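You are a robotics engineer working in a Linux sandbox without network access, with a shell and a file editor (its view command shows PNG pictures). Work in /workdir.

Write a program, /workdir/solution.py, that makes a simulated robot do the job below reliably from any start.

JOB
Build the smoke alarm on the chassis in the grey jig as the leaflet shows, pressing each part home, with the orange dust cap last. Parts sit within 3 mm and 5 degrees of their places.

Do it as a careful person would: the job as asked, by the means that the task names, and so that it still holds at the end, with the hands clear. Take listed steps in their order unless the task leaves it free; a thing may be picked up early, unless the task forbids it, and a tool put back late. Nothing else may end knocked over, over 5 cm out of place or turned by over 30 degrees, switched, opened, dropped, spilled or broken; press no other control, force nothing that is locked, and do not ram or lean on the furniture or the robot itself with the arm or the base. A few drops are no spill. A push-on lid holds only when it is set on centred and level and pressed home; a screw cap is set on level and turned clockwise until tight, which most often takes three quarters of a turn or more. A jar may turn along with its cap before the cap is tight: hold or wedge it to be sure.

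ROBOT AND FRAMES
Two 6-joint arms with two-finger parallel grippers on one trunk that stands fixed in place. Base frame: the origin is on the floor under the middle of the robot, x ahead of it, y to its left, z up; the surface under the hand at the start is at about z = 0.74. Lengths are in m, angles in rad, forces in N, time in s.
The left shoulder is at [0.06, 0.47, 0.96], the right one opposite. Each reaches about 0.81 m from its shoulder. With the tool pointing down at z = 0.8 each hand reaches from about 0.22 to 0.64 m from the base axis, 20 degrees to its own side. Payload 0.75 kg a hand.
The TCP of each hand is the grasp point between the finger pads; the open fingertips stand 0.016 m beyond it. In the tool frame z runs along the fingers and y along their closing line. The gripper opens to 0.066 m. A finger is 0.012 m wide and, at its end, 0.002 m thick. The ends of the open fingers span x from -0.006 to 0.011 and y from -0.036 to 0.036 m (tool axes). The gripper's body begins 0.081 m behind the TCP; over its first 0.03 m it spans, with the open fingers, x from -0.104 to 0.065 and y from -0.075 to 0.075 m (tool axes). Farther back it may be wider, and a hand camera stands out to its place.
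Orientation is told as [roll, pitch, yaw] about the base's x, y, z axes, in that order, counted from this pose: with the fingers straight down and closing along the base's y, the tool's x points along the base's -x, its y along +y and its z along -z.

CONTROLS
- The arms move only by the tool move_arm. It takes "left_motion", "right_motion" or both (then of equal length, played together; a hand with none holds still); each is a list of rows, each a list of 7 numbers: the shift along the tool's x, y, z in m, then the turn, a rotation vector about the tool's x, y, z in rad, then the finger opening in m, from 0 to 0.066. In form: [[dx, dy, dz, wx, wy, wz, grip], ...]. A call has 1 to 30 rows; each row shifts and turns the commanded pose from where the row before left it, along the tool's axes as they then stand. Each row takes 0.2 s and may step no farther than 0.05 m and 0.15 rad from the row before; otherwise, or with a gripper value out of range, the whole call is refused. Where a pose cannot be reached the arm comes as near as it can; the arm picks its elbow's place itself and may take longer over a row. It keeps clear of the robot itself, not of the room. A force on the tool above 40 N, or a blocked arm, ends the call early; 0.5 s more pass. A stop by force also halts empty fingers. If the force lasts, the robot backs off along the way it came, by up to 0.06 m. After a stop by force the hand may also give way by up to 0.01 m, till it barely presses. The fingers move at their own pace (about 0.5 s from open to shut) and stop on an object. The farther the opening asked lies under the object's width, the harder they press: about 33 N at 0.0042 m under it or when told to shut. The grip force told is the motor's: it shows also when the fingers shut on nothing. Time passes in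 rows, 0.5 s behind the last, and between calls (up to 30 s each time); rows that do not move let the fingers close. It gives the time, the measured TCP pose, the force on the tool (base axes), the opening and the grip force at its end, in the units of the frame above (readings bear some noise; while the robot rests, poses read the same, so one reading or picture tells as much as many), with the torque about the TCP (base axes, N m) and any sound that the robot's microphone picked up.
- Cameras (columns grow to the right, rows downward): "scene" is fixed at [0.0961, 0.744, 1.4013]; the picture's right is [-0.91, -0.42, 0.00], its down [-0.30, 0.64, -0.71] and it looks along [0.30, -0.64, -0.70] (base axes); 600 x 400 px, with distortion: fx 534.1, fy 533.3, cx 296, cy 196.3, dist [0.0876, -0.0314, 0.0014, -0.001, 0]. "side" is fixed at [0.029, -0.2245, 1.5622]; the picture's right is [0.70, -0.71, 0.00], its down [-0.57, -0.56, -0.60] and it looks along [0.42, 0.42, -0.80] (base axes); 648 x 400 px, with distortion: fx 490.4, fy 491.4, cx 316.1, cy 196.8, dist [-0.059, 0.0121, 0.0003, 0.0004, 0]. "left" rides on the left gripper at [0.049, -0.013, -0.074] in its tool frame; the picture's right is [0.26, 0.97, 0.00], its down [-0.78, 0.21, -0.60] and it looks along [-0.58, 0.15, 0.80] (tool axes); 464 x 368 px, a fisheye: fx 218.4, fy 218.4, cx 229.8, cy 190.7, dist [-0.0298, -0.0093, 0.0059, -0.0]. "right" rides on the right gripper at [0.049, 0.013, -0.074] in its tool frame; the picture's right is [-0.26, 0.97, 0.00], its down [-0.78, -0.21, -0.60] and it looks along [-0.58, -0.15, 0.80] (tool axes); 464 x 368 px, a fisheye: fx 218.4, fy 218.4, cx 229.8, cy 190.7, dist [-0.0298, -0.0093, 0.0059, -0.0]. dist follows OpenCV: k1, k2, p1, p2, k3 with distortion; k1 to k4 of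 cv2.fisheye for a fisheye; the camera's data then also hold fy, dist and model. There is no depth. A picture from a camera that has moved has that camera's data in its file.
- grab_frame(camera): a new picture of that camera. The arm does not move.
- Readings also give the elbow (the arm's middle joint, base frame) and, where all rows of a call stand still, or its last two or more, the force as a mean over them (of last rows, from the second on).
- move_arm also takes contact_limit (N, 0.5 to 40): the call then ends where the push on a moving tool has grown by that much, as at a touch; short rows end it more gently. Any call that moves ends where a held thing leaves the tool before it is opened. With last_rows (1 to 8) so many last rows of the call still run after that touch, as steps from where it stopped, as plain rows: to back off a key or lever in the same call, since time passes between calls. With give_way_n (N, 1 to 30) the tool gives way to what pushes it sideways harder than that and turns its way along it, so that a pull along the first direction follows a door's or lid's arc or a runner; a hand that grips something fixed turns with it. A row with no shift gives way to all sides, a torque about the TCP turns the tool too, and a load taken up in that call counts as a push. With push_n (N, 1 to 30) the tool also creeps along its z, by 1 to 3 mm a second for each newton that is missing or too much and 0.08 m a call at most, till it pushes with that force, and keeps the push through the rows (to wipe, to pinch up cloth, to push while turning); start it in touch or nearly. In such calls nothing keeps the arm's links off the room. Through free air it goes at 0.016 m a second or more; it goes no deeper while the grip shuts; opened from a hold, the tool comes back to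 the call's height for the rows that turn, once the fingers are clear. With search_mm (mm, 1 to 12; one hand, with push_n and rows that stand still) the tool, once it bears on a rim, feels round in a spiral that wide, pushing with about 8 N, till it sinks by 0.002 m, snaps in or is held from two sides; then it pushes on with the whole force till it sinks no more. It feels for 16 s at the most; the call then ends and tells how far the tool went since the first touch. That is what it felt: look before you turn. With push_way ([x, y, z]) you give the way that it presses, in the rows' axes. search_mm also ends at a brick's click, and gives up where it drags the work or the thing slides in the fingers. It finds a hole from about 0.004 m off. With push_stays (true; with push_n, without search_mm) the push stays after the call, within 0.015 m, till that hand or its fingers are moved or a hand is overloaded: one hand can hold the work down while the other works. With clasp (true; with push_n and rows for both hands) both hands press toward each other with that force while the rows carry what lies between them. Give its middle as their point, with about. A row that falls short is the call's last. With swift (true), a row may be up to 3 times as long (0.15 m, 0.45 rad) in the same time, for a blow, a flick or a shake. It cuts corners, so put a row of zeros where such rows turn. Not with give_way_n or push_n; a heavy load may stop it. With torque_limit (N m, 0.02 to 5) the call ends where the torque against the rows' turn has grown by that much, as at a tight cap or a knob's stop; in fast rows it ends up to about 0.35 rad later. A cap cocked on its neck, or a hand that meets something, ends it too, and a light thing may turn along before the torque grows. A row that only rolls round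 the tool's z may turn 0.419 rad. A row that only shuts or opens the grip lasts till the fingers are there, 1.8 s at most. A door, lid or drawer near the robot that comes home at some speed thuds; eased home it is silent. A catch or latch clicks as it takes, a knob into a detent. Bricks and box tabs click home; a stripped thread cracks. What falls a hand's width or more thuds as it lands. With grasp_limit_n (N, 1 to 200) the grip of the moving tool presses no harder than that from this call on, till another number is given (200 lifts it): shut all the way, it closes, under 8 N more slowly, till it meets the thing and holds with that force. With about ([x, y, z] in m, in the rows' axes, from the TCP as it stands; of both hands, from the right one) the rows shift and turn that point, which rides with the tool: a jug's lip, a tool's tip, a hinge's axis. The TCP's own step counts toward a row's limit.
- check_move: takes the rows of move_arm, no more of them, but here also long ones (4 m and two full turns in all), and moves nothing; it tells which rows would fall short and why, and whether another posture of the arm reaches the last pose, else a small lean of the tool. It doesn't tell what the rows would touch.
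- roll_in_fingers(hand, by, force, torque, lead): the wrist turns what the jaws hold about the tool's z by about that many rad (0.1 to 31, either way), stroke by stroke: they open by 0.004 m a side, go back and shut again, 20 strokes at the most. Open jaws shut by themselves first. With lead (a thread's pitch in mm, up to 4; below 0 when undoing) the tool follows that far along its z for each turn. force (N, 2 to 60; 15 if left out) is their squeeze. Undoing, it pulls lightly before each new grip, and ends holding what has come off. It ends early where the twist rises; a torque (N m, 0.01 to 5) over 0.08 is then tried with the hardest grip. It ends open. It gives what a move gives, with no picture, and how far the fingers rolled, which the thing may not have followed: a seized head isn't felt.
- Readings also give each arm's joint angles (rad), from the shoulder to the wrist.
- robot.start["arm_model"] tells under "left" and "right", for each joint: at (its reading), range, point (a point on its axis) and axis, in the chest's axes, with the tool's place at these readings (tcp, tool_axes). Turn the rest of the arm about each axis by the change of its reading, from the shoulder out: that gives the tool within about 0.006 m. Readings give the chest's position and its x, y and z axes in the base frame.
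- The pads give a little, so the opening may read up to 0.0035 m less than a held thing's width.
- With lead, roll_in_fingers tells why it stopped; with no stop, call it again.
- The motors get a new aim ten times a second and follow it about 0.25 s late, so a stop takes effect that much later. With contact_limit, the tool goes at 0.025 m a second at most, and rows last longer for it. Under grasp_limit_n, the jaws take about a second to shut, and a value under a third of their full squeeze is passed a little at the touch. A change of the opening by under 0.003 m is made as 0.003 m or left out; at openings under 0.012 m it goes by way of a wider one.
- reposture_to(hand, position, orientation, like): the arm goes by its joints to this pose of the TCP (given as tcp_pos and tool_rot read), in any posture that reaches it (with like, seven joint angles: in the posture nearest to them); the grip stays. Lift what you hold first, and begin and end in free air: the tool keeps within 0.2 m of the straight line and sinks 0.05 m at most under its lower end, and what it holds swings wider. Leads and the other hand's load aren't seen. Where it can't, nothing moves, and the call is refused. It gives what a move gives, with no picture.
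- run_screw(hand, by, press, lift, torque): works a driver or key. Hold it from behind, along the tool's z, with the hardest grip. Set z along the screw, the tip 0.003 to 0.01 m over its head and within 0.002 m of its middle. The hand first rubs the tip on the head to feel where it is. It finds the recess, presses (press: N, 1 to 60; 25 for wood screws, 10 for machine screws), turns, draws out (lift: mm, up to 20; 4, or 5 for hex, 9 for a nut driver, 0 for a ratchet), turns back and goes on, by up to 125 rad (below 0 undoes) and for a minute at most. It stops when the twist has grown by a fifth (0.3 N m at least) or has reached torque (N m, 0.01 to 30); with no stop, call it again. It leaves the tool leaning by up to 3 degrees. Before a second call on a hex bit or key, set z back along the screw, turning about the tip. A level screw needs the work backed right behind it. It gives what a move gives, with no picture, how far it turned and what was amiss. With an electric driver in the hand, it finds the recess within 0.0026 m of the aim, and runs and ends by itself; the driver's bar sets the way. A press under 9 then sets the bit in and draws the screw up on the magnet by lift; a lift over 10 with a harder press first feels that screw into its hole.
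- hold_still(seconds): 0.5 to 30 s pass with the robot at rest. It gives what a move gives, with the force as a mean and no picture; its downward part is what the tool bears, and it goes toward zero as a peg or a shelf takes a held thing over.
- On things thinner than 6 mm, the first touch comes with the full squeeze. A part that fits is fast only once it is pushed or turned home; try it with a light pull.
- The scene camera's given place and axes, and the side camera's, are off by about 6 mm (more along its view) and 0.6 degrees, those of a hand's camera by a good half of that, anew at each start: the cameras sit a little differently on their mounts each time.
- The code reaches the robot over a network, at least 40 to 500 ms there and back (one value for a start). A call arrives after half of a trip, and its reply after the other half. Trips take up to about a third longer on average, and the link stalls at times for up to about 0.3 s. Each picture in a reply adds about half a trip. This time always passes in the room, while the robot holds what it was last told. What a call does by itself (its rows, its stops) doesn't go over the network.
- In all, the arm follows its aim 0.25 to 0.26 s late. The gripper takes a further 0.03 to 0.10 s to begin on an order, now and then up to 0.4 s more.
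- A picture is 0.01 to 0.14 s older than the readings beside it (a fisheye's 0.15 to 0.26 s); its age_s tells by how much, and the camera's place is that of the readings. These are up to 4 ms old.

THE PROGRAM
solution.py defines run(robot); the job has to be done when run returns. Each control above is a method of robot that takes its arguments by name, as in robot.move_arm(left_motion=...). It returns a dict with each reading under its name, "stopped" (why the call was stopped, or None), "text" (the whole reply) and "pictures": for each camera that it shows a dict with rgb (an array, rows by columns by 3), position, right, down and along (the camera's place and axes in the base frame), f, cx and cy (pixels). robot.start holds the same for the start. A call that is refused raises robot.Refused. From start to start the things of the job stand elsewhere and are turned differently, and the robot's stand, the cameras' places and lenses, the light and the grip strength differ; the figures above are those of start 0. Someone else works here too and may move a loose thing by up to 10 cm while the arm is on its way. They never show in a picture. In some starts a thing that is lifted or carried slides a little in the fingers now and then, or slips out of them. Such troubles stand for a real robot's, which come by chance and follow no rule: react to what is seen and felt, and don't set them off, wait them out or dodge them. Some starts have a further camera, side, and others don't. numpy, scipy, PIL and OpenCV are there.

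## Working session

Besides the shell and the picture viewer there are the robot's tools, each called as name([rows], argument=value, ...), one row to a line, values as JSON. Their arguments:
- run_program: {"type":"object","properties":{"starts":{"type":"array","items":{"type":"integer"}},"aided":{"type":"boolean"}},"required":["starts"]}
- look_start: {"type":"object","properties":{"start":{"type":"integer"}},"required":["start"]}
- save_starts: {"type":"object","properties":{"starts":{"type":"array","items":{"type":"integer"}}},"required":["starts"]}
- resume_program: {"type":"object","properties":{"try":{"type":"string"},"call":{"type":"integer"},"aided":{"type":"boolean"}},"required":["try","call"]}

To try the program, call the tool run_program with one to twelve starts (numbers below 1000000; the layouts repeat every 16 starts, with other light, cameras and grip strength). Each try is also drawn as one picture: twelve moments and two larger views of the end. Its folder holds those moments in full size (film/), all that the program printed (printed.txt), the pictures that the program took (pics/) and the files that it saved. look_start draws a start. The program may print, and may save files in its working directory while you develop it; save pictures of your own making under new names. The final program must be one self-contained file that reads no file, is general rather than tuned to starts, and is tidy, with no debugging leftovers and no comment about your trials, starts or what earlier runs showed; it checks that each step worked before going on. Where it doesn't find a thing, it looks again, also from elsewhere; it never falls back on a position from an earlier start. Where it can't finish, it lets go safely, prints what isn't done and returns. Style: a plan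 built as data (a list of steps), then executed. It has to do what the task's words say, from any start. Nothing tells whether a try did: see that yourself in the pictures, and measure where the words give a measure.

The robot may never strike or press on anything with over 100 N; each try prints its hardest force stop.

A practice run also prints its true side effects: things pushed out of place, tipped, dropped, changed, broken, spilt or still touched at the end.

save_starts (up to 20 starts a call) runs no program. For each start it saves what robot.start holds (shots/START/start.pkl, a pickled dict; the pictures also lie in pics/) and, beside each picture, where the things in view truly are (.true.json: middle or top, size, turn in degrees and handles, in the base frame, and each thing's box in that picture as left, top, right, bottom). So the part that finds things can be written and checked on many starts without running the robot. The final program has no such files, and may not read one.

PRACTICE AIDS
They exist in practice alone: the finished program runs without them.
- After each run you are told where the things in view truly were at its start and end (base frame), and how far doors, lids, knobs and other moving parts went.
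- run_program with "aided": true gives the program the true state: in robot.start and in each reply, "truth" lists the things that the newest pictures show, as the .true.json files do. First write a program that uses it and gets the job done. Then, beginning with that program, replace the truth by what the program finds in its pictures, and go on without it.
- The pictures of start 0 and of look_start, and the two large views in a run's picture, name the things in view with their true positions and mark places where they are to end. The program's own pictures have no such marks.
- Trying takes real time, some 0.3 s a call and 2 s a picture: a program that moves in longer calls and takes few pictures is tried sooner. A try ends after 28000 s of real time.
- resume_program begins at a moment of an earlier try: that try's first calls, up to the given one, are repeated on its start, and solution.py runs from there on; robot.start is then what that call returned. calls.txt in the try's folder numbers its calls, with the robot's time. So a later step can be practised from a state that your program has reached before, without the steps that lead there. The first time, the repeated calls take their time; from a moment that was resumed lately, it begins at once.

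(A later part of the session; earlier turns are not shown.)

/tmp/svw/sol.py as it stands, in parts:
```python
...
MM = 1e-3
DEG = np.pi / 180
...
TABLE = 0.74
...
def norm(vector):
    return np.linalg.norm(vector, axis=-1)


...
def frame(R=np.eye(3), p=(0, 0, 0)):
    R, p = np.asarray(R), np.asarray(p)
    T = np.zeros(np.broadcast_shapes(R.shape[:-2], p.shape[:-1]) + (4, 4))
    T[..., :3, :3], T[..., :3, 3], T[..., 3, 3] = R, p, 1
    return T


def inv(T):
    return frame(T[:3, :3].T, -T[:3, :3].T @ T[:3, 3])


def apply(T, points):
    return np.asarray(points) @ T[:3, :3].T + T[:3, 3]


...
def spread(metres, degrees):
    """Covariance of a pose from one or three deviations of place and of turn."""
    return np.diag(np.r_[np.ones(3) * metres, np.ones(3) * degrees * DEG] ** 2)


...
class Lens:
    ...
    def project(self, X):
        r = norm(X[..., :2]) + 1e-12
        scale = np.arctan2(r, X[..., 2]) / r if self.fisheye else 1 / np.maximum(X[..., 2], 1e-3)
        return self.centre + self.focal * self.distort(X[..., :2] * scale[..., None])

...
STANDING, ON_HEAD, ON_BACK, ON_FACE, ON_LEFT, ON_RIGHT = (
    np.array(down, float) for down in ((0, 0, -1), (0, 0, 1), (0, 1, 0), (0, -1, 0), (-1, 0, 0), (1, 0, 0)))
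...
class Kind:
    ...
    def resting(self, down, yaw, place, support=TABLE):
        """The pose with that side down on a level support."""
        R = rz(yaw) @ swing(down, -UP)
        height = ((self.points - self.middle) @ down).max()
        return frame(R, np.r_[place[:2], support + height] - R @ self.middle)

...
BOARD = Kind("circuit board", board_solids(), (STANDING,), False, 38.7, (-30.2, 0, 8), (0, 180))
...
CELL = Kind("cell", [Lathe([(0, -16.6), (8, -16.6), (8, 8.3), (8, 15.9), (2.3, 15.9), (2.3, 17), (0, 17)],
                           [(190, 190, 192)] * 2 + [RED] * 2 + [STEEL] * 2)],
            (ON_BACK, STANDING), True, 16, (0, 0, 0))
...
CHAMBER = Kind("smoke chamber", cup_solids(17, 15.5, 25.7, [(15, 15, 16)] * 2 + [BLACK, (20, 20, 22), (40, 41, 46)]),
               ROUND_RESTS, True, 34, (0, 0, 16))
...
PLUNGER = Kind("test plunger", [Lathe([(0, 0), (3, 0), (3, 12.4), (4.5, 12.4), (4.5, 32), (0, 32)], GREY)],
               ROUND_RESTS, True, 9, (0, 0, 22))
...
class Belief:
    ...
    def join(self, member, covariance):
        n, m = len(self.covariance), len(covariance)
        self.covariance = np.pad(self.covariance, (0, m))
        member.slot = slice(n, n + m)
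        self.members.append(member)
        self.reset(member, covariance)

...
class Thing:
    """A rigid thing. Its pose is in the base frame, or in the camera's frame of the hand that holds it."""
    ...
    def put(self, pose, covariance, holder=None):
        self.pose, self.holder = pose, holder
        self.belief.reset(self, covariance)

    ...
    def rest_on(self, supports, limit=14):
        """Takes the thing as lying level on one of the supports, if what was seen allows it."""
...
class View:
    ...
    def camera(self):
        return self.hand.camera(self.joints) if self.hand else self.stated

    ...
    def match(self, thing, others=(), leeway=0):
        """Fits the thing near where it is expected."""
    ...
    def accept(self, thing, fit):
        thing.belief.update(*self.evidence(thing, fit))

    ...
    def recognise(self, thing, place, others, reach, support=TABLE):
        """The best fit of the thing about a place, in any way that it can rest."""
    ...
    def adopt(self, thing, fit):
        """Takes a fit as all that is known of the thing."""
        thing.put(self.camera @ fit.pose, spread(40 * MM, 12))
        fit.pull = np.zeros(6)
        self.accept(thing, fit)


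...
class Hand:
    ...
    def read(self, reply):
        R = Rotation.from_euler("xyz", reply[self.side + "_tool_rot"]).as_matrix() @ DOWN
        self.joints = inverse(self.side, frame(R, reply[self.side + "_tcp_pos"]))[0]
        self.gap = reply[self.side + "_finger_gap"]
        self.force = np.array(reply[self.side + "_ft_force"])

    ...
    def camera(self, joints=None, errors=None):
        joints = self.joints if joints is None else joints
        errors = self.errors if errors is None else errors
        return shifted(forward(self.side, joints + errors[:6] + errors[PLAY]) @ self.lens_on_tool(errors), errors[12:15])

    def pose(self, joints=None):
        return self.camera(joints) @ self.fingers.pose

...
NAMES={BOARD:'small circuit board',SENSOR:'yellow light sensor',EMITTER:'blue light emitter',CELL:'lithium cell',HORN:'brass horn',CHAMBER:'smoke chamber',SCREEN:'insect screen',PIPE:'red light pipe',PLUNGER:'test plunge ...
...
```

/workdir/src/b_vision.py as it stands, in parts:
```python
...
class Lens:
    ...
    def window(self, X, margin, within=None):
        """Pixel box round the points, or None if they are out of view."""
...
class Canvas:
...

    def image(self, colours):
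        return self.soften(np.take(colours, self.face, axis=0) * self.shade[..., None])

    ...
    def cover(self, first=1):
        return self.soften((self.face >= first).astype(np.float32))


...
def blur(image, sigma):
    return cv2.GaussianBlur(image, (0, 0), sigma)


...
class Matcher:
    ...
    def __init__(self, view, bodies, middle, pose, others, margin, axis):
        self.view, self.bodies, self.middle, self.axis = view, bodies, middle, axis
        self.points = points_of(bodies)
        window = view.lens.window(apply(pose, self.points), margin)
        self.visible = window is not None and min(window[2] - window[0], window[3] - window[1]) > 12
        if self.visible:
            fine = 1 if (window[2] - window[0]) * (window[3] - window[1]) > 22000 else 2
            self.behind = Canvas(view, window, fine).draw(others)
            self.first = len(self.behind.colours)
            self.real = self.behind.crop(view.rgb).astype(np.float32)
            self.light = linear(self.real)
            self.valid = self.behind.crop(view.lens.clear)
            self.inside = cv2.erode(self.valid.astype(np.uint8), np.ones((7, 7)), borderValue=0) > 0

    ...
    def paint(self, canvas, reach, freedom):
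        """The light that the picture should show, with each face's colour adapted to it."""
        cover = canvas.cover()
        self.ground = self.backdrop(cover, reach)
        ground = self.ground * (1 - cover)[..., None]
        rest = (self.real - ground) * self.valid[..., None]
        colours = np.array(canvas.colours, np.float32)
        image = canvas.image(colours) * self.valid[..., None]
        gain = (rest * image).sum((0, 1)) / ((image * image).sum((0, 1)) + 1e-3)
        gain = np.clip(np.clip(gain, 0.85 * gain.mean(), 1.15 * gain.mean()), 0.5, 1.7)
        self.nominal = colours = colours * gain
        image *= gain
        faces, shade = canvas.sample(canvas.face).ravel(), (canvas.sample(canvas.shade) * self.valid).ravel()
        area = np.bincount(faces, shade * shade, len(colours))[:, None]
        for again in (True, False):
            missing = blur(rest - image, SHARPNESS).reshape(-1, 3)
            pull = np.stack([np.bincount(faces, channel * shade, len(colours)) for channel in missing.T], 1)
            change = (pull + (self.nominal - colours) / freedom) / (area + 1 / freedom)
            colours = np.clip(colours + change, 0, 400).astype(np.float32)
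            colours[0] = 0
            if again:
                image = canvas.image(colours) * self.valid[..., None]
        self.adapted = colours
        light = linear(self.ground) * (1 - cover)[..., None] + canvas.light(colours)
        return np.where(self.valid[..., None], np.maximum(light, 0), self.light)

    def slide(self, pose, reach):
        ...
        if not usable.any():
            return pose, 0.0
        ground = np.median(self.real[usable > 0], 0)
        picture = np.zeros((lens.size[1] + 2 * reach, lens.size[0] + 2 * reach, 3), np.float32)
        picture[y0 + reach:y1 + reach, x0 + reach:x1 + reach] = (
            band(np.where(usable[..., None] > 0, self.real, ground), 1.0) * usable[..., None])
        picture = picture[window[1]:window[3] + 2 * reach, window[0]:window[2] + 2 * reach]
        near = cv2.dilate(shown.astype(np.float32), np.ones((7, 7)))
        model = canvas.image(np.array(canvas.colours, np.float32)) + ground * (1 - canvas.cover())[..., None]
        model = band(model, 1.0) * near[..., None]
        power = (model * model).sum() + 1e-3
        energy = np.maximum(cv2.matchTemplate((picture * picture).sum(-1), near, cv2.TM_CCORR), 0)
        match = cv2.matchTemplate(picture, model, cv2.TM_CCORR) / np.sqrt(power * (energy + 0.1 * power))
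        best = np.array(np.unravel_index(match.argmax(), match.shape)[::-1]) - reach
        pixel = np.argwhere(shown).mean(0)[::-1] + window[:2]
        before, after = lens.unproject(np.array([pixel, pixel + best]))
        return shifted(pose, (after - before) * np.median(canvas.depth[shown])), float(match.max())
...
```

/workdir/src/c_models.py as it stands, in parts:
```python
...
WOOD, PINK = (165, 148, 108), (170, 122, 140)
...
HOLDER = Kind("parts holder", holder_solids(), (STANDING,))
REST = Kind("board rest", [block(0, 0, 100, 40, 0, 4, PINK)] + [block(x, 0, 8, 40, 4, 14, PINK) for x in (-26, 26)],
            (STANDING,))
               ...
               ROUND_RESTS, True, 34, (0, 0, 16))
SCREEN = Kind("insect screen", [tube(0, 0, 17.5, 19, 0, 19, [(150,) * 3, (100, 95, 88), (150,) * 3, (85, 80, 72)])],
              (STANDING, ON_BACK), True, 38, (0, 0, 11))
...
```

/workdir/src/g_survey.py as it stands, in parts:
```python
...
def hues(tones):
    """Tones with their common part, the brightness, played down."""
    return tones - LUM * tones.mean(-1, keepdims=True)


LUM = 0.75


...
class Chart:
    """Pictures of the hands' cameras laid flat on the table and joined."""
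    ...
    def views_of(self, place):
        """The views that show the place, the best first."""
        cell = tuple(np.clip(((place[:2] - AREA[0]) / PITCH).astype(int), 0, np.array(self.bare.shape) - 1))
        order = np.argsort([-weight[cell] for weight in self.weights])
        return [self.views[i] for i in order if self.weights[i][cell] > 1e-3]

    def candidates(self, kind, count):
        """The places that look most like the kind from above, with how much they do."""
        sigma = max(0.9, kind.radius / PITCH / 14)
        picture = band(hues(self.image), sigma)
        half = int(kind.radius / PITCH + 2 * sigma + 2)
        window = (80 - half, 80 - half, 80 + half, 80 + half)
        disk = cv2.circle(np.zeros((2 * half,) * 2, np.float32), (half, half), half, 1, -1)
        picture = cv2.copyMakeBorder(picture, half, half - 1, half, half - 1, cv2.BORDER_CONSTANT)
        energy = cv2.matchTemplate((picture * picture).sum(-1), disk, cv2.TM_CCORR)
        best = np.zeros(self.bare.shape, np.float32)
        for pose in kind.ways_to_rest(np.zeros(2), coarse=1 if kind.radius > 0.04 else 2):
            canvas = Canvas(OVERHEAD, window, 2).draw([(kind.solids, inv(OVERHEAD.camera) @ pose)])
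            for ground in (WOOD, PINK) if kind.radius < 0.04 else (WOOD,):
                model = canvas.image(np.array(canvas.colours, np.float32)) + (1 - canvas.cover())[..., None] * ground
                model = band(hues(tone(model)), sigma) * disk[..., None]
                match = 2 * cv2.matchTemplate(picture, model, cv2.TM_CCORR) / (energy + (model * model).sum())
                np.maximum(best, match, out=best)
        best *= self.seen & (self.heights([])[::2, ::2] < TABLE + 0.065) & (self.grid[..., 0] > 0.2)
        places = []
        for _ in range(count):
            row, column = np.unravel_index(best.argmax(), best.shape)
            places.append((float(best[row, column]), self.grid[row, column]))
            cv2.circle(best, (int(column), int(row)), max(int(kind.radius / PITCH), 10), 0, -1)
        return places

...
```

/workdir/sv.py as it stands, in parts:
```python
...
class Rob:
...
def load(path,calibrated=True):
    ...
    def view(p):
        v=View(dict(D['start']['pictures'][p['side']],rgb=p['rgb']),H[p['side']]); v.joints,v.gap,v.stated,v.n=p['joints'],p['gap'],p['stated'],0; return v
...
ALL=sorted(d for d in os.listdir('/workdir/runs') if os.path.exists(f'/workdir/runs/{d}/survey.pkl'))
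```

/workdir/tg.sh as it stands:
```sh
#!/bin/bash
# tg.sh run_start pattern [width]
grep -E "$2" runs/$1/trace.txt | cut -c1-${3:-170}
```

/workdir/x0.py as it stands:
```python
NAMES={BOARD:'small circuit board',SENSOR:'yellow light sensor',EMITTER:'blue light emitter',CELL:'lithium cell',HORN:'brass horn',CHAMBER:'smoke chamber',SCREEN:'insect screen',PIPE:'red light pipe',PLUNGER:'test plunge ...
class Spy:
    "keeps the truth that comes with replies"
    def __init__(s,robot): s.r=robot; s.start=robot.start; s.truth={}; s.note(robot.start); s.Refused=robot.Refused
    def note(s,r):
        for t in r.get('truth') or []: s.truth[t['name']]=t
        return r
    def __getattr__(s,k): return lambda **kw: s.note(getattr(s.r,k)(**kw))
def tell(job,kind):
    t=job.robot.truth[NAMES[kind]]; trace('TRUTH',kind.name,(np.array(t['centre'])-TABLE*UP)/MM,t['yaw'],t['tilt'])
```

View /workdir/v/a.png

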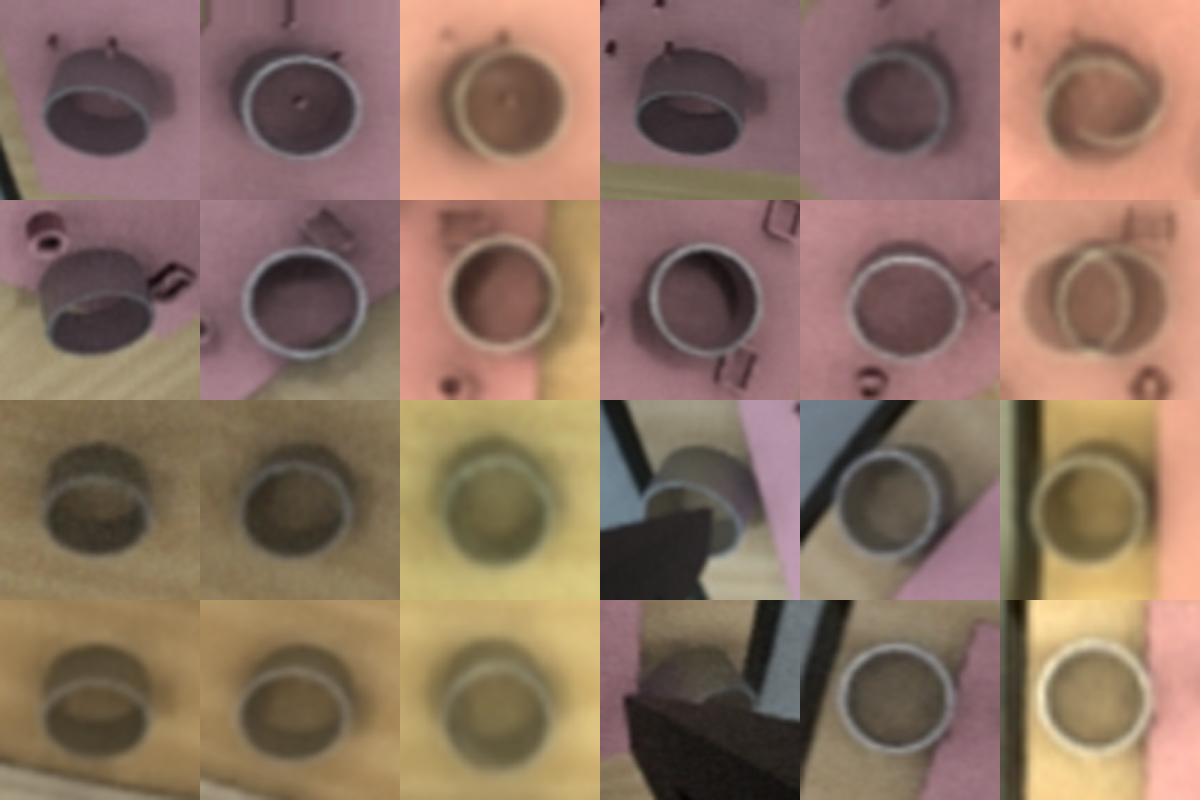

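```bash
cd /workdir && python - <<'E'
def sub(f,a,b,n=1):
    s=open(f).read(); assert a in s,(f,a); open(f,'w').write(s.replace(a,b,n))
sub('src/g_survey.py','''    return tones - LUM * tones.mean(-1, keepdims=True)


LUM = 0.75
''','''    return tones - 0.85 * tones.mean(-1, keepdims=True)
''')
sub('src/g_survey.py','''            for ground in (WOOD, PINK) if kind.radius < 0.04 else (WOOD,):
                model = canvas.image(np.array(canvas.colours, np.float32)) + (1 - canvas.cover())[..., None] * ground
''','''            cover = canvas.cover()
            outline = cv2.convexHull(cv2.findNonZero((cover > 0.2).astype(np.uint8)))
            lit = (1 - cover) * (1 - 0.35 * blur(cv2.fillConvexPoly(0 * cover, outline, 1), 2))
            for ground in (WOOD, PINK) if kind.radius < 0.04 else (WOOD,):
                model = canvas.image(canvas.dyed(ground)) + lit[..., None] * np.float32(ground)
''')
sub('src/b_vision.py','''    def image(self, colours):''','''    def dyed(self, ground):
        """The faces' colours. A plain number stands for metal that mirrors that share of its surroundings."""
        return np.array([np.multiply(c, ground) if np.isscalar(c) else c for c in self.colours], np.float32)

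    def image(self, colours):''')
sub('src/b_vision.py','''        colours = np.array(canvas.colours, np.float32)
''','''        colours = canvas.dyed(np.median(self.ground[self.valid], 0))
''')
sub('src/b_vision.py','canvas.image(np.array(canvas.colours, np.float32)) + ground','canvas.image(canvas.dyed(ground)) + ground')
sub('src/c_models.py','[(150,) * 3, (100, 95, 88), (150,) * 3, (85, 80, 72)]','[(135,) * 3, 0.95, (135,) * 3, 0.8]')
sub('src/b_vision.py','''        self.visible = window is not None and min(window[2] - window[0], window[3] - window[1]) > 12
''','''        self.visible = (window is not None and min(window[2] - window[0], window[3] - window[1]) > 12
                        and view.lens.clear[window[1]:window[3], window[0]:window[2]].any())
''')
E
cat > t16.py <<'E'
from sv import *
import time
NAMES[HOLDER]='pink parts holder'; NAMES[REST]='pink board rest'
for path in ALL[int(sys.argv[1])::2]:
    job,views,ex,D=load(path); t0=time.time(); ch=Chart(views)
    off=D['base'][:3,3]-D['truth']['alarm chassis']['centre']; out=[]
    for k,n in NAMES.items():
        C=ch.candidates(k,5); c=D['truth'][n]['centre']+off; th=Thing(job.belief,k); sc=[]
        for s,p in C:
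            f=[v.recognise(th,p,[],0.012).score for v in ch.views_of(p)[:2]]
            sc.append('%s%2d:%s'%('*' if norm((p-c)[:2])<0.02 else ' ',s*100,','.join('%2d'%(100*x) for x in f)))
        out.append('   %-8s '%k.name.split()[-1]+' '.join(sc))
    print(path[-2:],time.time()-t0); print('\n'.join(out))
E
python t16.py 0 > o1.txt & python t16.py 1 > o2.txt; wait; cat o1.txt o2.txt | grep -vE "board|emitter|chassis"
```

```text
16 61.35242533683777
   sensor    90:51,70 *84:90,91  70:34,22  68:23,48  64:55
   cell     *79:93,94  74:73,93  64:27,39  57:52,82  57:51
   horn     *92:58,61  83:82,75  66:54  55:45,43  54:15,44
   chamber  *84:97,97  66:77  47:43,64  44:23,36  44:97
   screen   *63:92,95  43:80  42:84  40:55,83  39:
   pipe     *79:72,79  73:75,44  70:89,39  66:90,31  62:79,22
   plunger   65:84  63:88 *61:95,97  61:96  60:84,86
   cover    *88:87,91  48:17  39: 8  36:20  33:17
   cap      *68:89,87  51:64  48:66,47  45:22  42: 9
   holder   *59:54,21  31:15,13  25:79,25  24:57  23:23,16
   rest      44:48,52  44:40,84  43:34,67  35:17,32  35:21,37
18 61.37210154533386
   sensor   *92:79,81  89:65,79  60: 0,24  59:39  53:44
   cell      67:52,58  66:50,65 *65:94,89  62:40,51  57:53
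   horn      93:66,70 *89:80,82  61:37  60: 0,31  51:39
   chamber   70:82,76 *54:97  46:53,20  45:52,81  45:50,37
   screen   *52:90,95  43:74,64  41:63  41:53,57  41:69
   pipe     *65:65,73  60:37,35  58:22,28  53:22,78  52:23,11
   plunger  *72:97,97  57:93  57:87,87  56:75,74  55:87,87
   cover    *69:88,84  40:24  40:14  40:14,51  35:10
   cap      *68:46,75  54:47,38  42:35  39: 6  38: 3
   holder   *49:37,78  28:70,41  26:52,27  25:15, 4  24:87
   rest     *59:56,84  44:11,55  36:55  34:18,48  34: 8,59
20 63.99599814414978
   sensor   *89:87  89:71,81  58:35  55:29  54: 5,16
   cell     *75:92,93  69:56,77  62:71,53  60:54,67  57:27
   horn     *89:86,94  88:63  61:24  57:29  55: 3, 9
   chamber  *57:97,97  51:85,72  47:52,66  47:50  47:26,55
   screen   *70:94,94  43:86,85  41:73,67  41:82  39:29
   pipe      76:40,40 *66:63,75  56:78,31  56:44, 2  55:33
   plunger  *67:96,97  63:92  62:81,72  60:95  57:85,87
   cover    *85:86,91  40: 9,18  39:17  38:12, 9  36:15
   cap      *66:88,90  48:10  45: 6  44:42,50  37:44,49
   holder   *62:60,53  27:87  27: 9,14  26:43  25:79,51
   rest     *53:13,72  43:19,45  41:19,24  39:37,18  36:47,29
24 72.6623637676239
   sensor    89:67,75 *84:71  55:37  53:42  49:41
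   cell     *80:93  70:78  62:30,45  59:44,63  58:22
   horn     *90:36,62  86:62  56:35  56:31  52:30
   chamber  *71:97,97  53:97  51:98  48:41,65  47:35
   screen   *72:94,93  47:70  46:74,73  41:17,43  41:87,86
   pipe      77:60,49 *54:81,75  53:28,25  52:61  50:41
   plunger  *82:95,97  60:76,75  59:96,95  58:96  57:89,90
   cover    *69:87,88  40:18  40:28,24  39: 9,17  36:31
   cap      *71:69,92  49:13  48: 7,18  48:12  39:51,60
   holder   *53:65,61  26: 7, 9  24:88  24:11, 9  24:53,53
   rest     *59:50,87  47:40,61  46:71,38  43:29,66  41:44,52
17 64.4521074295044
   sensor   *86:75,54  85:45,73  61:77,71  60:41  55: 9,32
   cell     *83:93,89  75:74,93  57:18,43  52:63  51:53,59
   horn     *87:52,63  85:59,48  59:23  54:29, 9  53:21
   chamber  *64:95,97  61:63  50:24  48:57,56  47:27
   screen   *54:94,93  44: 0  42:80,60  41:44,56  37: 2,22
   pipe     *86:51,88  71:89,90  71:89,89  60:84  59:61,35
   plunger  *77:93,97  65:71,65  57:83,87  57:89  56:88,53
   cover    *66:80,87  41:10  37: 4  34:10  34:12
   cap      *59:63,62  40:66,63  38:25  38:77  36: 5
   holder   *43:32,19  29:10, 9  25:18,32  24:44  24:47,38
   rest     *58:71  39:34,72  33:12,26  33:35,39  30:42,51
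19 62.89392161369324
   sensor   *92:85,75  89:84,83  70:71,54  65:36,61  64:24,49
   cell      69:75,72 *65:85,78  57:52,67  57:51,60  54:34,53
   horn      91:70,70 *88:93,93  65:30,75  62:57,29  60:25,49
   chamber  *69:94,96  64:86  49:42,56  47:98  46:26,61
   screen   *52:88,87  43:75  39:85,62  37:90,82  36:11,52
   pipe      69:92,74  68:48,89  65:87,52  63:88,81  59:82,76
   plunger  *73:98,98  62:90  61:85  59:85,89  58:90
   cover    *57:90,78  42:17  38: 9  36:17  34: 8
   cap      *69:58,60  49:61  49:64,56  42:28,54  40:37
   holder   *51:27,26  27:11, 9  25:59  24:26,33  22:53,26
   rest     *77:61  44:46,38  39:28,17  37:61,27  34:13,38
21 64.89945673942566
   sensor    89:69,60 *77:40,76  66:42  66:71,73  58:37
   cell     *85:92,90  78:70,81  54:30,49  53:26,38  51:71
   horn     *89:76,52  78:37,70  56:20  54:48  53:64,60
   chamber  *73:89,97  59:84  50:31  48:48,30  47:48,62
   screen    46:79  42:11,47  41:77,51  39:55  38:28,86
   pipe     *91:64,82  74:85,91  71:85,90  64:50,48  62:60,52
   plunger  *82:97,96  65:62,59  58:87,88  58:89,88  56:89,63
   cover    *59:89,72  41:12  38:13  36: 4  36: 8
   cap      *72:49,63  42:65,58  40:21  36:27  36: 5
   holder   *54:33,53  27:10, 9  26:15,30  24: 8,26  23:36,35
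   rest      44:42, 5  39:37,13  37:39,42  32:20,56  32: 8,25
25 69.1119635105133
   sensor    87:62,72 *84:52,67  54:27  52:33  51:87,89
   cell     *82:94,95  58:62,57  57:63,56  56:46,66  54:75,61
   horn     *88:67,68  80:57,65  57:24  56:81,85  53:30
   chamber  *79:86,97  48:97  47:42,67  46:86,66  46:24,50
   screen   *60:40  40:76,73  39:88,86  39:70  37:24,45
   pipe      78:53,62 *67:71,78  56:84,32  56:84  55:38,49
   plunger  *76:96,98  57:94  56:76,64  56:88,85  55:84,88
   cover    *85:86,90  40:16  40: 8,16  38:27,28  37:11
   cap      *60:53,61  48:45,62  46:14,15  44: 9  44: 7
   holder   *55:56,51  31: 9,13  27:85  26:68,43  24:20,24
   rest     *79:35,86  46:68,44  46:67,32  40:24,21  37:39,48
```

```bash
cd /workdir && cat > t18.py <<'E'
from sv import *
NAMES[HOLDER]='pink parts holder'
for path in ALL[int(sys.argv[1])::2]:
    job,views,ex,D=load(path)
    off=D['base'][:3,3]-D['truth']['alarm chassis']['centre']; off[2]=0
    ch=Chart(views); H=Thing(job.belief,HOLDER); t=D['truth'][NAMES[HOLDER]]
    p=ch.candidates(HOLDER,1)[0][1]; vs=ch.views_of(p)[:3]; fs=[v.recognise(H,p,[],0.012) for v in vs]; i=np.argmax([f.score for f in fs])
    vs[i].adopt(H,fs[i]); H.rest_on([TABLE],np.inf)
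    e=lambda:np.r_[(H.middle-t['centre']-off)[:2]/MM,(np.arctan2(H.pose[1,0],H.pose[0,0])/DEG-t['yaw']+180)%360-180].round(1)
    print(path[-2:],'holder',[round(f.score,2) for f in fs],e())
    H.put(HOLDER.resting(STANDING,t['yaw']*DEG,t['centre']+off),spread([.002,.002,.0003],[.3,.3,1])); sc=[]
    for v in ex[:3]:
        f=v.match(H); sc.append(round(f.score,2)); v.accept(H,f)
    print('   close',sc,e())
    for k,n in NAMES.items():
        c=D['truth'][n]['centre']+off; l=apply(inv(H.pose),c)
        if k is HOLDER or abs(l[0])>.066 or abs(l[1])>.12: continue
        out=[]
        for mode in range(3):
            H.bodies=[(HOLDER.solids[mode:],frame())]; th=Thing(job.belief,k); o=[]
            for v in ex[:3]:
                u=v.lens.project(apply(inv(v.camera),c))
                if not(90<u[0]<370 and 25<u[1]<150): continue
                f=v.recognise(th,c+(.004,.003,0),[H] if mode<2 else [],0.015,TABLE+.006); P=v.camera@f.pose
                o.append('%2d/%2d d%.1f'%(100*f.edges,100*f.colour,norm(apply(P,k.middle)-c)/MM))
            out.append(' '.join(o))
        print('   %-8s'%k.name.split()[-1],' | '.join(out))
E
python t18.py 0 > o1.txt & python t18.py 1 > o2.txt; wait; cat o1.txt o2.txt
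```

```text
16 holder [0.55, 0.21, 0.66] [-0.4  9.   0.2]
   close [0.52, 0.31, 0.34] [ 0.2  0.9 -0.5]
   screen   62/84 d11.3 80/98 d4.0 78/94 d4.0 | 96/91 d8.5 95/98 d1.7 93/96 d2.5 | 96/92 d8.8 93/98 d2.0 93/96 d2.5
   pipe     69/93 d9.6 96/98 d2.7 86/96 d2.4 | 82/91 d8.5 95/98 d1.0 87/96 d2.3 | 87/46 d7.3 92/70 d5.7 84/33 d7.0
18 holder [0.37, 0.79, 0.88] [-0.9 -0.8 -1.4]
   close [0.25, 0.38, 0.27] [ 0.1  0.1 -0.1]
   emitter  89/95 d1.6 85/91 d2.7 | 90/95 d1.4 85/93 d1.9 | 90/91 d1.2 86/88 d1.9
   chamber  89/99 d5.4 | 95/99 d12.7 | 88/99 d7.2
   screen   74/84 d4.7 83/98 d7.9 77/96 d7.8 | 95/87 d4.5 80/99 d7.3 91/97 d6.6 | 95/96 d4.4 80/98 d6.7 88/97 d7.3
   pipe     96/98 d8.8 95/97 d7.7 | 96/98 d9.4 97/99 d7.2 | 82/90 d3.0 94/98 d5.4
20 holder [0.61, 0.54] [ 26.7  -2.7 -92.1]
   close [0.42, 0.35, 0.47] [-3.2 -0.1  1. ]
   cell     65/34 d21.6 64/49 d14.7 | 65/49 d21.6 65/61 d20.8 | 65/49 d21.6 65/61 d20.8
   pipe      0/ 0 d5.0 | 75/14 d25.8 | 50/ 1 d22.2
24 holder [0.66, 0.62, 0.85] [-0.8 -3.9 -0.3]
   close [0.63, 0.72, 0.7] [ 0.2 -0.2  0.3]
   pipe     84/90 d4.9 96/96 d3.6 92/95 d5.3 | 86/87 d4.1 97/98 d7.3 93/95 d5.6 | 87/47 d1.7 83/91 d4.6 86/95 d2.0
17 holder [0.32, 0.2, 0.26] [ 1.2 31.1 87. ]
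   close [0.02, 0.01, 0.1] [-1.9  0.1 -3.7]
   board    81/98 d13.3 82/97 d14.2 77/96 d22.7 | 84/98 d13.3 88/98 d14.3 89/97 d22.4 | 84/98 d13.3 88/98 d14.3 89/97 d22.4
   chamber  96/98 d17.9 | 96/99 d18.4 | 96/99 d18.4
   screen   71/94 d19.0 75/95 d19.6 | 92/98 d18.7 93/96 d20.3 | 92/98 d18.7 93/96 d20.3
   pipe     69/91 d19.7 68/94 d16.4 | 74/85 d18.9 80/93 d15.4 | 75/42 d17.0 78/93 d15.4
19 holder [0.28, 0.26, 0.26] [-2.4 -5.2 -0.3]
   close [0.19, 0.12, 0.32] [-0.6 -0.2  0.2]
   sensor   84/96 d3.8 93/94 d4.5 95/94 d0.9 | 92/96 d3.0 97/95 d4.2 97/93 d1.6 | 92/96 d3.0 97/95 d4.2 97/93 d1.6
   chamber  85/96 d14.0 90/99 d2.6 88/99 d2.4 | 92/99 d8.2 94/99 d3.4 97/99 d1.5 | 94/99 d5.5 95/99 d3.4 97/99 d1.4
   screen   61/92 d8.7 37/83 d8.7 76/90 d4.1 | 94/83 d2.0 93/81 d0.4 90/94 d1.8 | 94/92 d2.0 93/85 d0.4 88/94 d1.8
   pipe     71/82 d4.7 65/83 d11.1 88/97 d1.9 | 85/93 d4.7 82/89 d23.8 89/96 d1.9 | 78/31 d20.6 75/79 d16.4 87/58 d6.0
21 holder [0.33, 0.54, 0.82] [-0.9 -0.4 -0. ]
   close [0.35, 0.36, 0.29] [ 0.6 -0.2 -0.1]
   horn     85/94 d3.0 97/97 d1.8 | 89/94 d3.8 97/97 d1.9 | 89/91 d3.7 97/94 d1.6
   chamber  92/99 d6.3 92/99 d1.6 | 97/99 d3.8 98/99 d0.4 | 96/99 d4.7 96/99 d0.4
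   pipe     87/90 d6.2 94/97 d4.5 92/96 d3.4 | 90/92 d5.6 94/99 d7.0 92/96 d3.2 | 84/77 d4.5 84/71 d5.4 77/37 d11.4
   plunger  80/95 d4.7 95/98 d1.7 96/98 d1.0 | 95/98 d1.0 97/98 d1.8 96/98 d1.0 | 95/97 d1.1 97/98 d1.8 96/98 d1.0
25 holder [0.56, 0.51, 0.62] [-4.1 11.9 -0.8]
   close [0.55, 0.58, 0.55] [-0.2 -0.1 -0.3]
   horn     91/94 d3.9 | 93/97 d3.0 | 93/97 d2.9
   pipe     74/86 d4.7 91/97 d4.2 89/94 d5.9 | 79/76 d2.8 92/97 d4.7 90/93 d6.3 | 78/51 d2.8 89/98 d3.7 82/89 d0.8
```

```bash
cd /workdir; for s in 17 18 20; do echo == $s; ./tg.sh 012_start$s 'chassis|errors|REPLY' 150; done
```

```text
== 17
15|49|7 recognise chassis [0.6 0.45 0.42 0.41 0.39] [[0.89 0.94] [0.46 0.77] [0.44 0.71] [0.78 0.84]]
15|49|7 rest chassis [1.33] 2.75 [-2.21 -1.83 0]
15|49|7   fit 15 chassis  px 1.24 e 0.88 c 0.94 d [0.1 -0 0.3] [0.1 0.1 0]
16|55|7   fit 16 chassis  px 5.74 e 0.89 c 0.93 d [0.6 3 -0.2] [0.4 0.2 0.3]
17|62|8   fit 17 chassis  px 6.95 e 0.87 c 0.91 d [2.9 0.3 2.5] [0.1 -0.3 -0.2]
18|65|8   fit 18 chassis  px 3.1 e 0.88 c 0.94 d [0.1 -0 0.1] [-0.1 -0 0.3]
18|65|8 errors [-0.29 0.24 -0.21 -2.14 0.81 -1.37] [-0.31 0.29 0.46 -1.44 1.42 1.7]
19|74|8   fit 19 chassis  px 31.59 e 0.87 c 0.91 d [5.7 2.1 -4.6] [1.6 -2.7 -2.1]
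20|78|9   fit 20 chassis  px 5.92 e 0.85 c 0.88 d [-7.7 0.3 0.1] [1.1 -0.6 -0.2]
21|86|9   fit 21 chassis  px 5.39 e 0.88 c 0.92 d [0.2 2.6 -1.4] [-0.7 0.1 -0.1]
22|91|9   fit 22 chassis  px 2.79 e 0.88 c 0.89 d [-0.4 0.6 -0.2] [0 -0.5 -0.1]
22|91|9 errors [1.58 -0.2 0.1 -3.14 1.21 -0.45] [1.19 -1.91 2.71 1.15 -2.62 -4.91]
== 18
15|54|7 recognise chassis [0.6 0.48 0.45 0.42 0.42] [[0.88 0.95] [0.69 0.81] [0.78 0.87] [0.61 0.79]]
15|54|7 rest chassis [0.36] 4.55 [-0.96 1.31 0]
15|54|7   fit 15 chassis  px 1.21 e 0.87 c 0.95 d [-0 0.1 0.1] [-0 -0.1 -0]
16|62|7   fit 16 chassis  px 7.28 e 0.88 c 0.93 d [6 0.2 -1.6] [-2 0.6 -0.2]
17|66|8   fit 17 chassis  px 5.27 e 0.86 c 0.92 d [-4.8 3.5 -1.2] [1 -0.1 0.3]
18|72|8   fit 18 chassis  px 3.55 e 0.9 c 0.95 d [0.8 -0.6 -0] [-0.3 0.3 0.1]
18|72|8 errors [0.1 -0.34 0.54 1.56 1.54 -3.84] [0.24 0.07 -0.66 -1.18 0.5 4.01]
19|81|8   fit 19 chassis  px 32.52 e 0.85 c 0.91 d [6.5 -10.1 -1.8] [-1.2 3 1.1]
20|86|8   fit 20 chassis  px 5.81 e 0.88 c 0.93 d [4.9 -0.6 0.5] [-0.6 -0.3 0.2]
21|92|9   fit 21 chassis  px 6.15 e 0.89 c 0.88 d [-2 1.7 -3] [-0.3 -0.9 -0]
22|101|9   fit 22 chassis  px 3.75 e 0.89 c 0.91 d [-2.4 -1.3 -0.2] [0.1 -0.1 -0.1]
22|101|9 errors [-0.92 0.01 0.3 1.81 -0.81 1.18] [-1.38 0.18 2.5 2.02 -0.14 -3.64]
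== 20
15|45|6 recognise chassis [0.72 0.53 0.46 0.43 0.38] [[0.88 0.95] [0.77 0.88] [0.45 0.77] [0.62 0.76]]
15|45|6 rest chassis [0.68] -3.26 [1.76 0.93 0]
15|45|6   fit 15 chassis  px 1.24 e 0.88 c 0.95 d [0.1 0 0] [-0.1 -0 -0]
16|54|7   fit 16 chassis  px 7.85 e 0.89 c 0.95 d [-5.2 -2.9 -5.8] [-1.4 1.1 1]
17|58|7   fit 17 chassis  px 5.04 e 0.82 c 0.9 d [-0.4 -0.5 0.3] [0.8 0 0.2]
18|63|7   fit 18 chassis  px 2.96 e 0.89 c 0.91 d [-0.6 -0.2 -0.4] [-0.3 -0.1 -0.1]
18|63|7 errors [-0.12 -0.43 0.41 2.47 -0.27 -2.05] [0.23 -0.2 0.67 1.08 -1.25 -2.28]
19|73|8   fit 19 chassis  px 34.68 e 0.87 c 0.93 d [6 -4.5 -3.5] [1.8 0.4 0.2]
20|81|8   fit 20 chassis  px 7.84 e 0.9 c 0.92 d [-1.4 1.3 -2.8] [0.4 0.3 -0.2]
21|88|8   fit 21 chassis  px 5.65 e 0.9 c 0.95 d [-0.1 -1.6 0.5] [-0.2 -0.1 0.1]
22|94|8   fit 22 chassis  px 3.67 e 0.88 c 0.93 d [0 0.5 -0.8] [0 -0.3 0.4]
22|94|8 errors [0.29 -0.34 0.23 -1.63 -1.23 1.44] [-0.59 2.61 -0.89 1.32 -0.57 -1.04]
```

```bash
cd /workdir && cat > t19.py <<'E'
from sv import *
for path in ALL:
    job,views,ex,D=load(path)
    off=D['base'][:3,3]-D['truth']['alarm chassis']['centre']; off[2]=0
    print(path[-2:],'off',(off/MM).round(1),'yaw',round(np.arctan2(D['base'][1,0],D['base'][0,0])/DEG,1))
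    if path[-2:] not in('17','20','18'): continue
    for i,v in enumerate(views+ex[:5]):
        o=[]
        for k in (CHAMBER,BOARD,PLUNGER,CELL):
            c=D['truth'][NAMES[k]]['centre']+off; X=apply(inv(v.camera),c); u=v.lens.project(X)
            if not(70<u[0]<390 and 15<u[1]<150): continue
            f=v.recognise(Thing(job.belief,k),c,[],0.025,D['truth'][NAMES[k]]['foot_top_z'][0]); Y=apply(f.pose,k.middle); d=v.camera[:3,:3]@(Y/norm(Y)*norm(X)-X)
            if f.score>.7: o.append('%s %s'%(k.name[-5:],(d/MM).round(0)))
        print('  ',i,v.hand.side[0],v.joints.round(1),*o)
E
python t19.py
```

```text
16 off [0.9 1.  0. ] yaw -90.0
17 off [0.4 0.1 0. ] yaw -90.3
   0 l [-0.4 -0.   1.9  0.   1.2  0.1] unger [-4. -1.  1.]
   1 l [-0.2  0.6  1.1  0.   1.4  0. ]
   2 l [-0.6  0.5  1.2 -0.1  1.   0.2] amber [-1.  0. -0.] cell [-1. -1.  1.]
   3 l [-0.9  0.5  1.2  0.   1.5  0.1] unger [-1. -3. -0.]
   4 r [ 0.5  0.1  1.9 -0.   1.2 -0.1]
   5 r [ 0.2  0.6  1.   0.   1.4 -0. ]
   6 r [ 0.6  0.6  1.1  0.1  1.1 -0.2] amber [-1. -1. -0.] cell [-1. -1. -1.]
   7 r [ 0.9  0.6  1.1 -0.   1.5 -0.1] board [-1.  1.  0.]
   8 l [-1.   0.8  0.9  0.   1.3 -2.8] amber [ 1. -2.  0.] board [ 1. -1. -0.]
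   9 l [-1.2  0.9  1.   0.6  1.  -1.1] board [ 2. -2.  1.]
   10 r [ 0.8  0.5  1.7  0.4  0.6 -0.7] board [-1.  1.  1.]
   11 l [-0.9  0.4  1.9  0.1  1.  -0.1]
   12 l [-0.6  0.3  2.2 -0.5  0.8  2.1]
18 off [-4.5 -3.2  0. ] yaw -90.7
   0 l [-0.4  0.   1.9  0.   1.2  0.1]
   1 l [-0.2  0.6  1.1  0.   1.4  0. ]
   2 l [-0.6  0.5  1.2 -0.1  1.   0.2] cell [-1. -2.  1.]
   3 l [-0.9  0.5  1.2  0.   1.5  0.1] board [-1.  0. -0.]
   4 r [ 0.5  0.1  1.9  0.   1.2 -0.1] amber [-0.  1.  1.]
   5 r [ 0.3  0.6  1.   0.   1.4 -0. ] unger [-1. -1. -1.] cell [0. 1. 1.]
   6 r [ 0.6  0.6  1.1  0.1  1.1 -0.2] unger [-2. -1. -1.] cell [-1. -0. -0.]
   7 r [ 0.9  0.6  1.1  0.   1.5 -0.1] board [1. 1. 0.]
   8 r [ 0.8  0.5  1.4 -0.   1.2  0.1] board [1. 1. 1.]
   9 r [ 0.5  0.6  1.5  0.5  1.2 -2. ] amber [-1.  1.  2.]
   10 r [ 0.7  1.   0.9  0.1  1.8 -2.9]
   11 r [ 1.3  0.9  0.9 -0.1  1.2 -2.9] board [ 0. -0.  0.]
   12 r [ 1.1  0.9  1.   0.5  1.  -1.2]
19 off [ 5.6 -1.8  0. ] yaw -89.9
20 off [ 1.2 -2.   0. ] yaw -90.3
   0 l [-0.4  0.   1.9 -0.   1.2 -0.1] unger [ 1.  4. -2.]
   1 l [-0.2  0.6  1.1  0.   1.4 -0.2] amber [ 1.  2. -1.]
   2 l [-0.6  0.5  1.2  0.   1.  -0.1] amber [1. 0. 1.]
   3 l [-0.9  0.5  1.2 -0.   1.5 -0.1] board [ 0.  1. -0.] unger [1. 0. 0.]
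   4 r [ 0.5  0.   1.9  0.   1.2 -0.1]
   5 r [ 0.3  0.6  1.  -0.   1.4  0. ] cell [ 0. -0. -0.]
   6 r [ 0.6  0.6  1.1  0.1  1.1 -0.2] amber [ 3. -1.  0.] cell [-0. -0. -0.]
   7 r [ 0.9  0.5  1.1 -0.   1.5 -0.1] board [0. 1. 0.]
   8 r [ 0.6  0.6  1.3 -0.   1.3  0.1]
   9 r [ 0.3  0.6  1.5  0.5  1.2 -2. ] cell [-0. -0. -0.]
   10 r [ 0.6  0.8  1.1  0.1  1.6 -2.8]
   11 r [ 1.2  0.8  1.  -0.1  1.2 -2.4] board [-1.  0. -0.]
   12 l [-1.   0.4  1.9 -0.   0.5  0.1]
21 off [-2.3  2.8  0. ] yaw -90.0
24 off [0.6 5.8 0. ] yaw -89.9
25 off [-1.8  0.7  0. ] yaw -90.5
```

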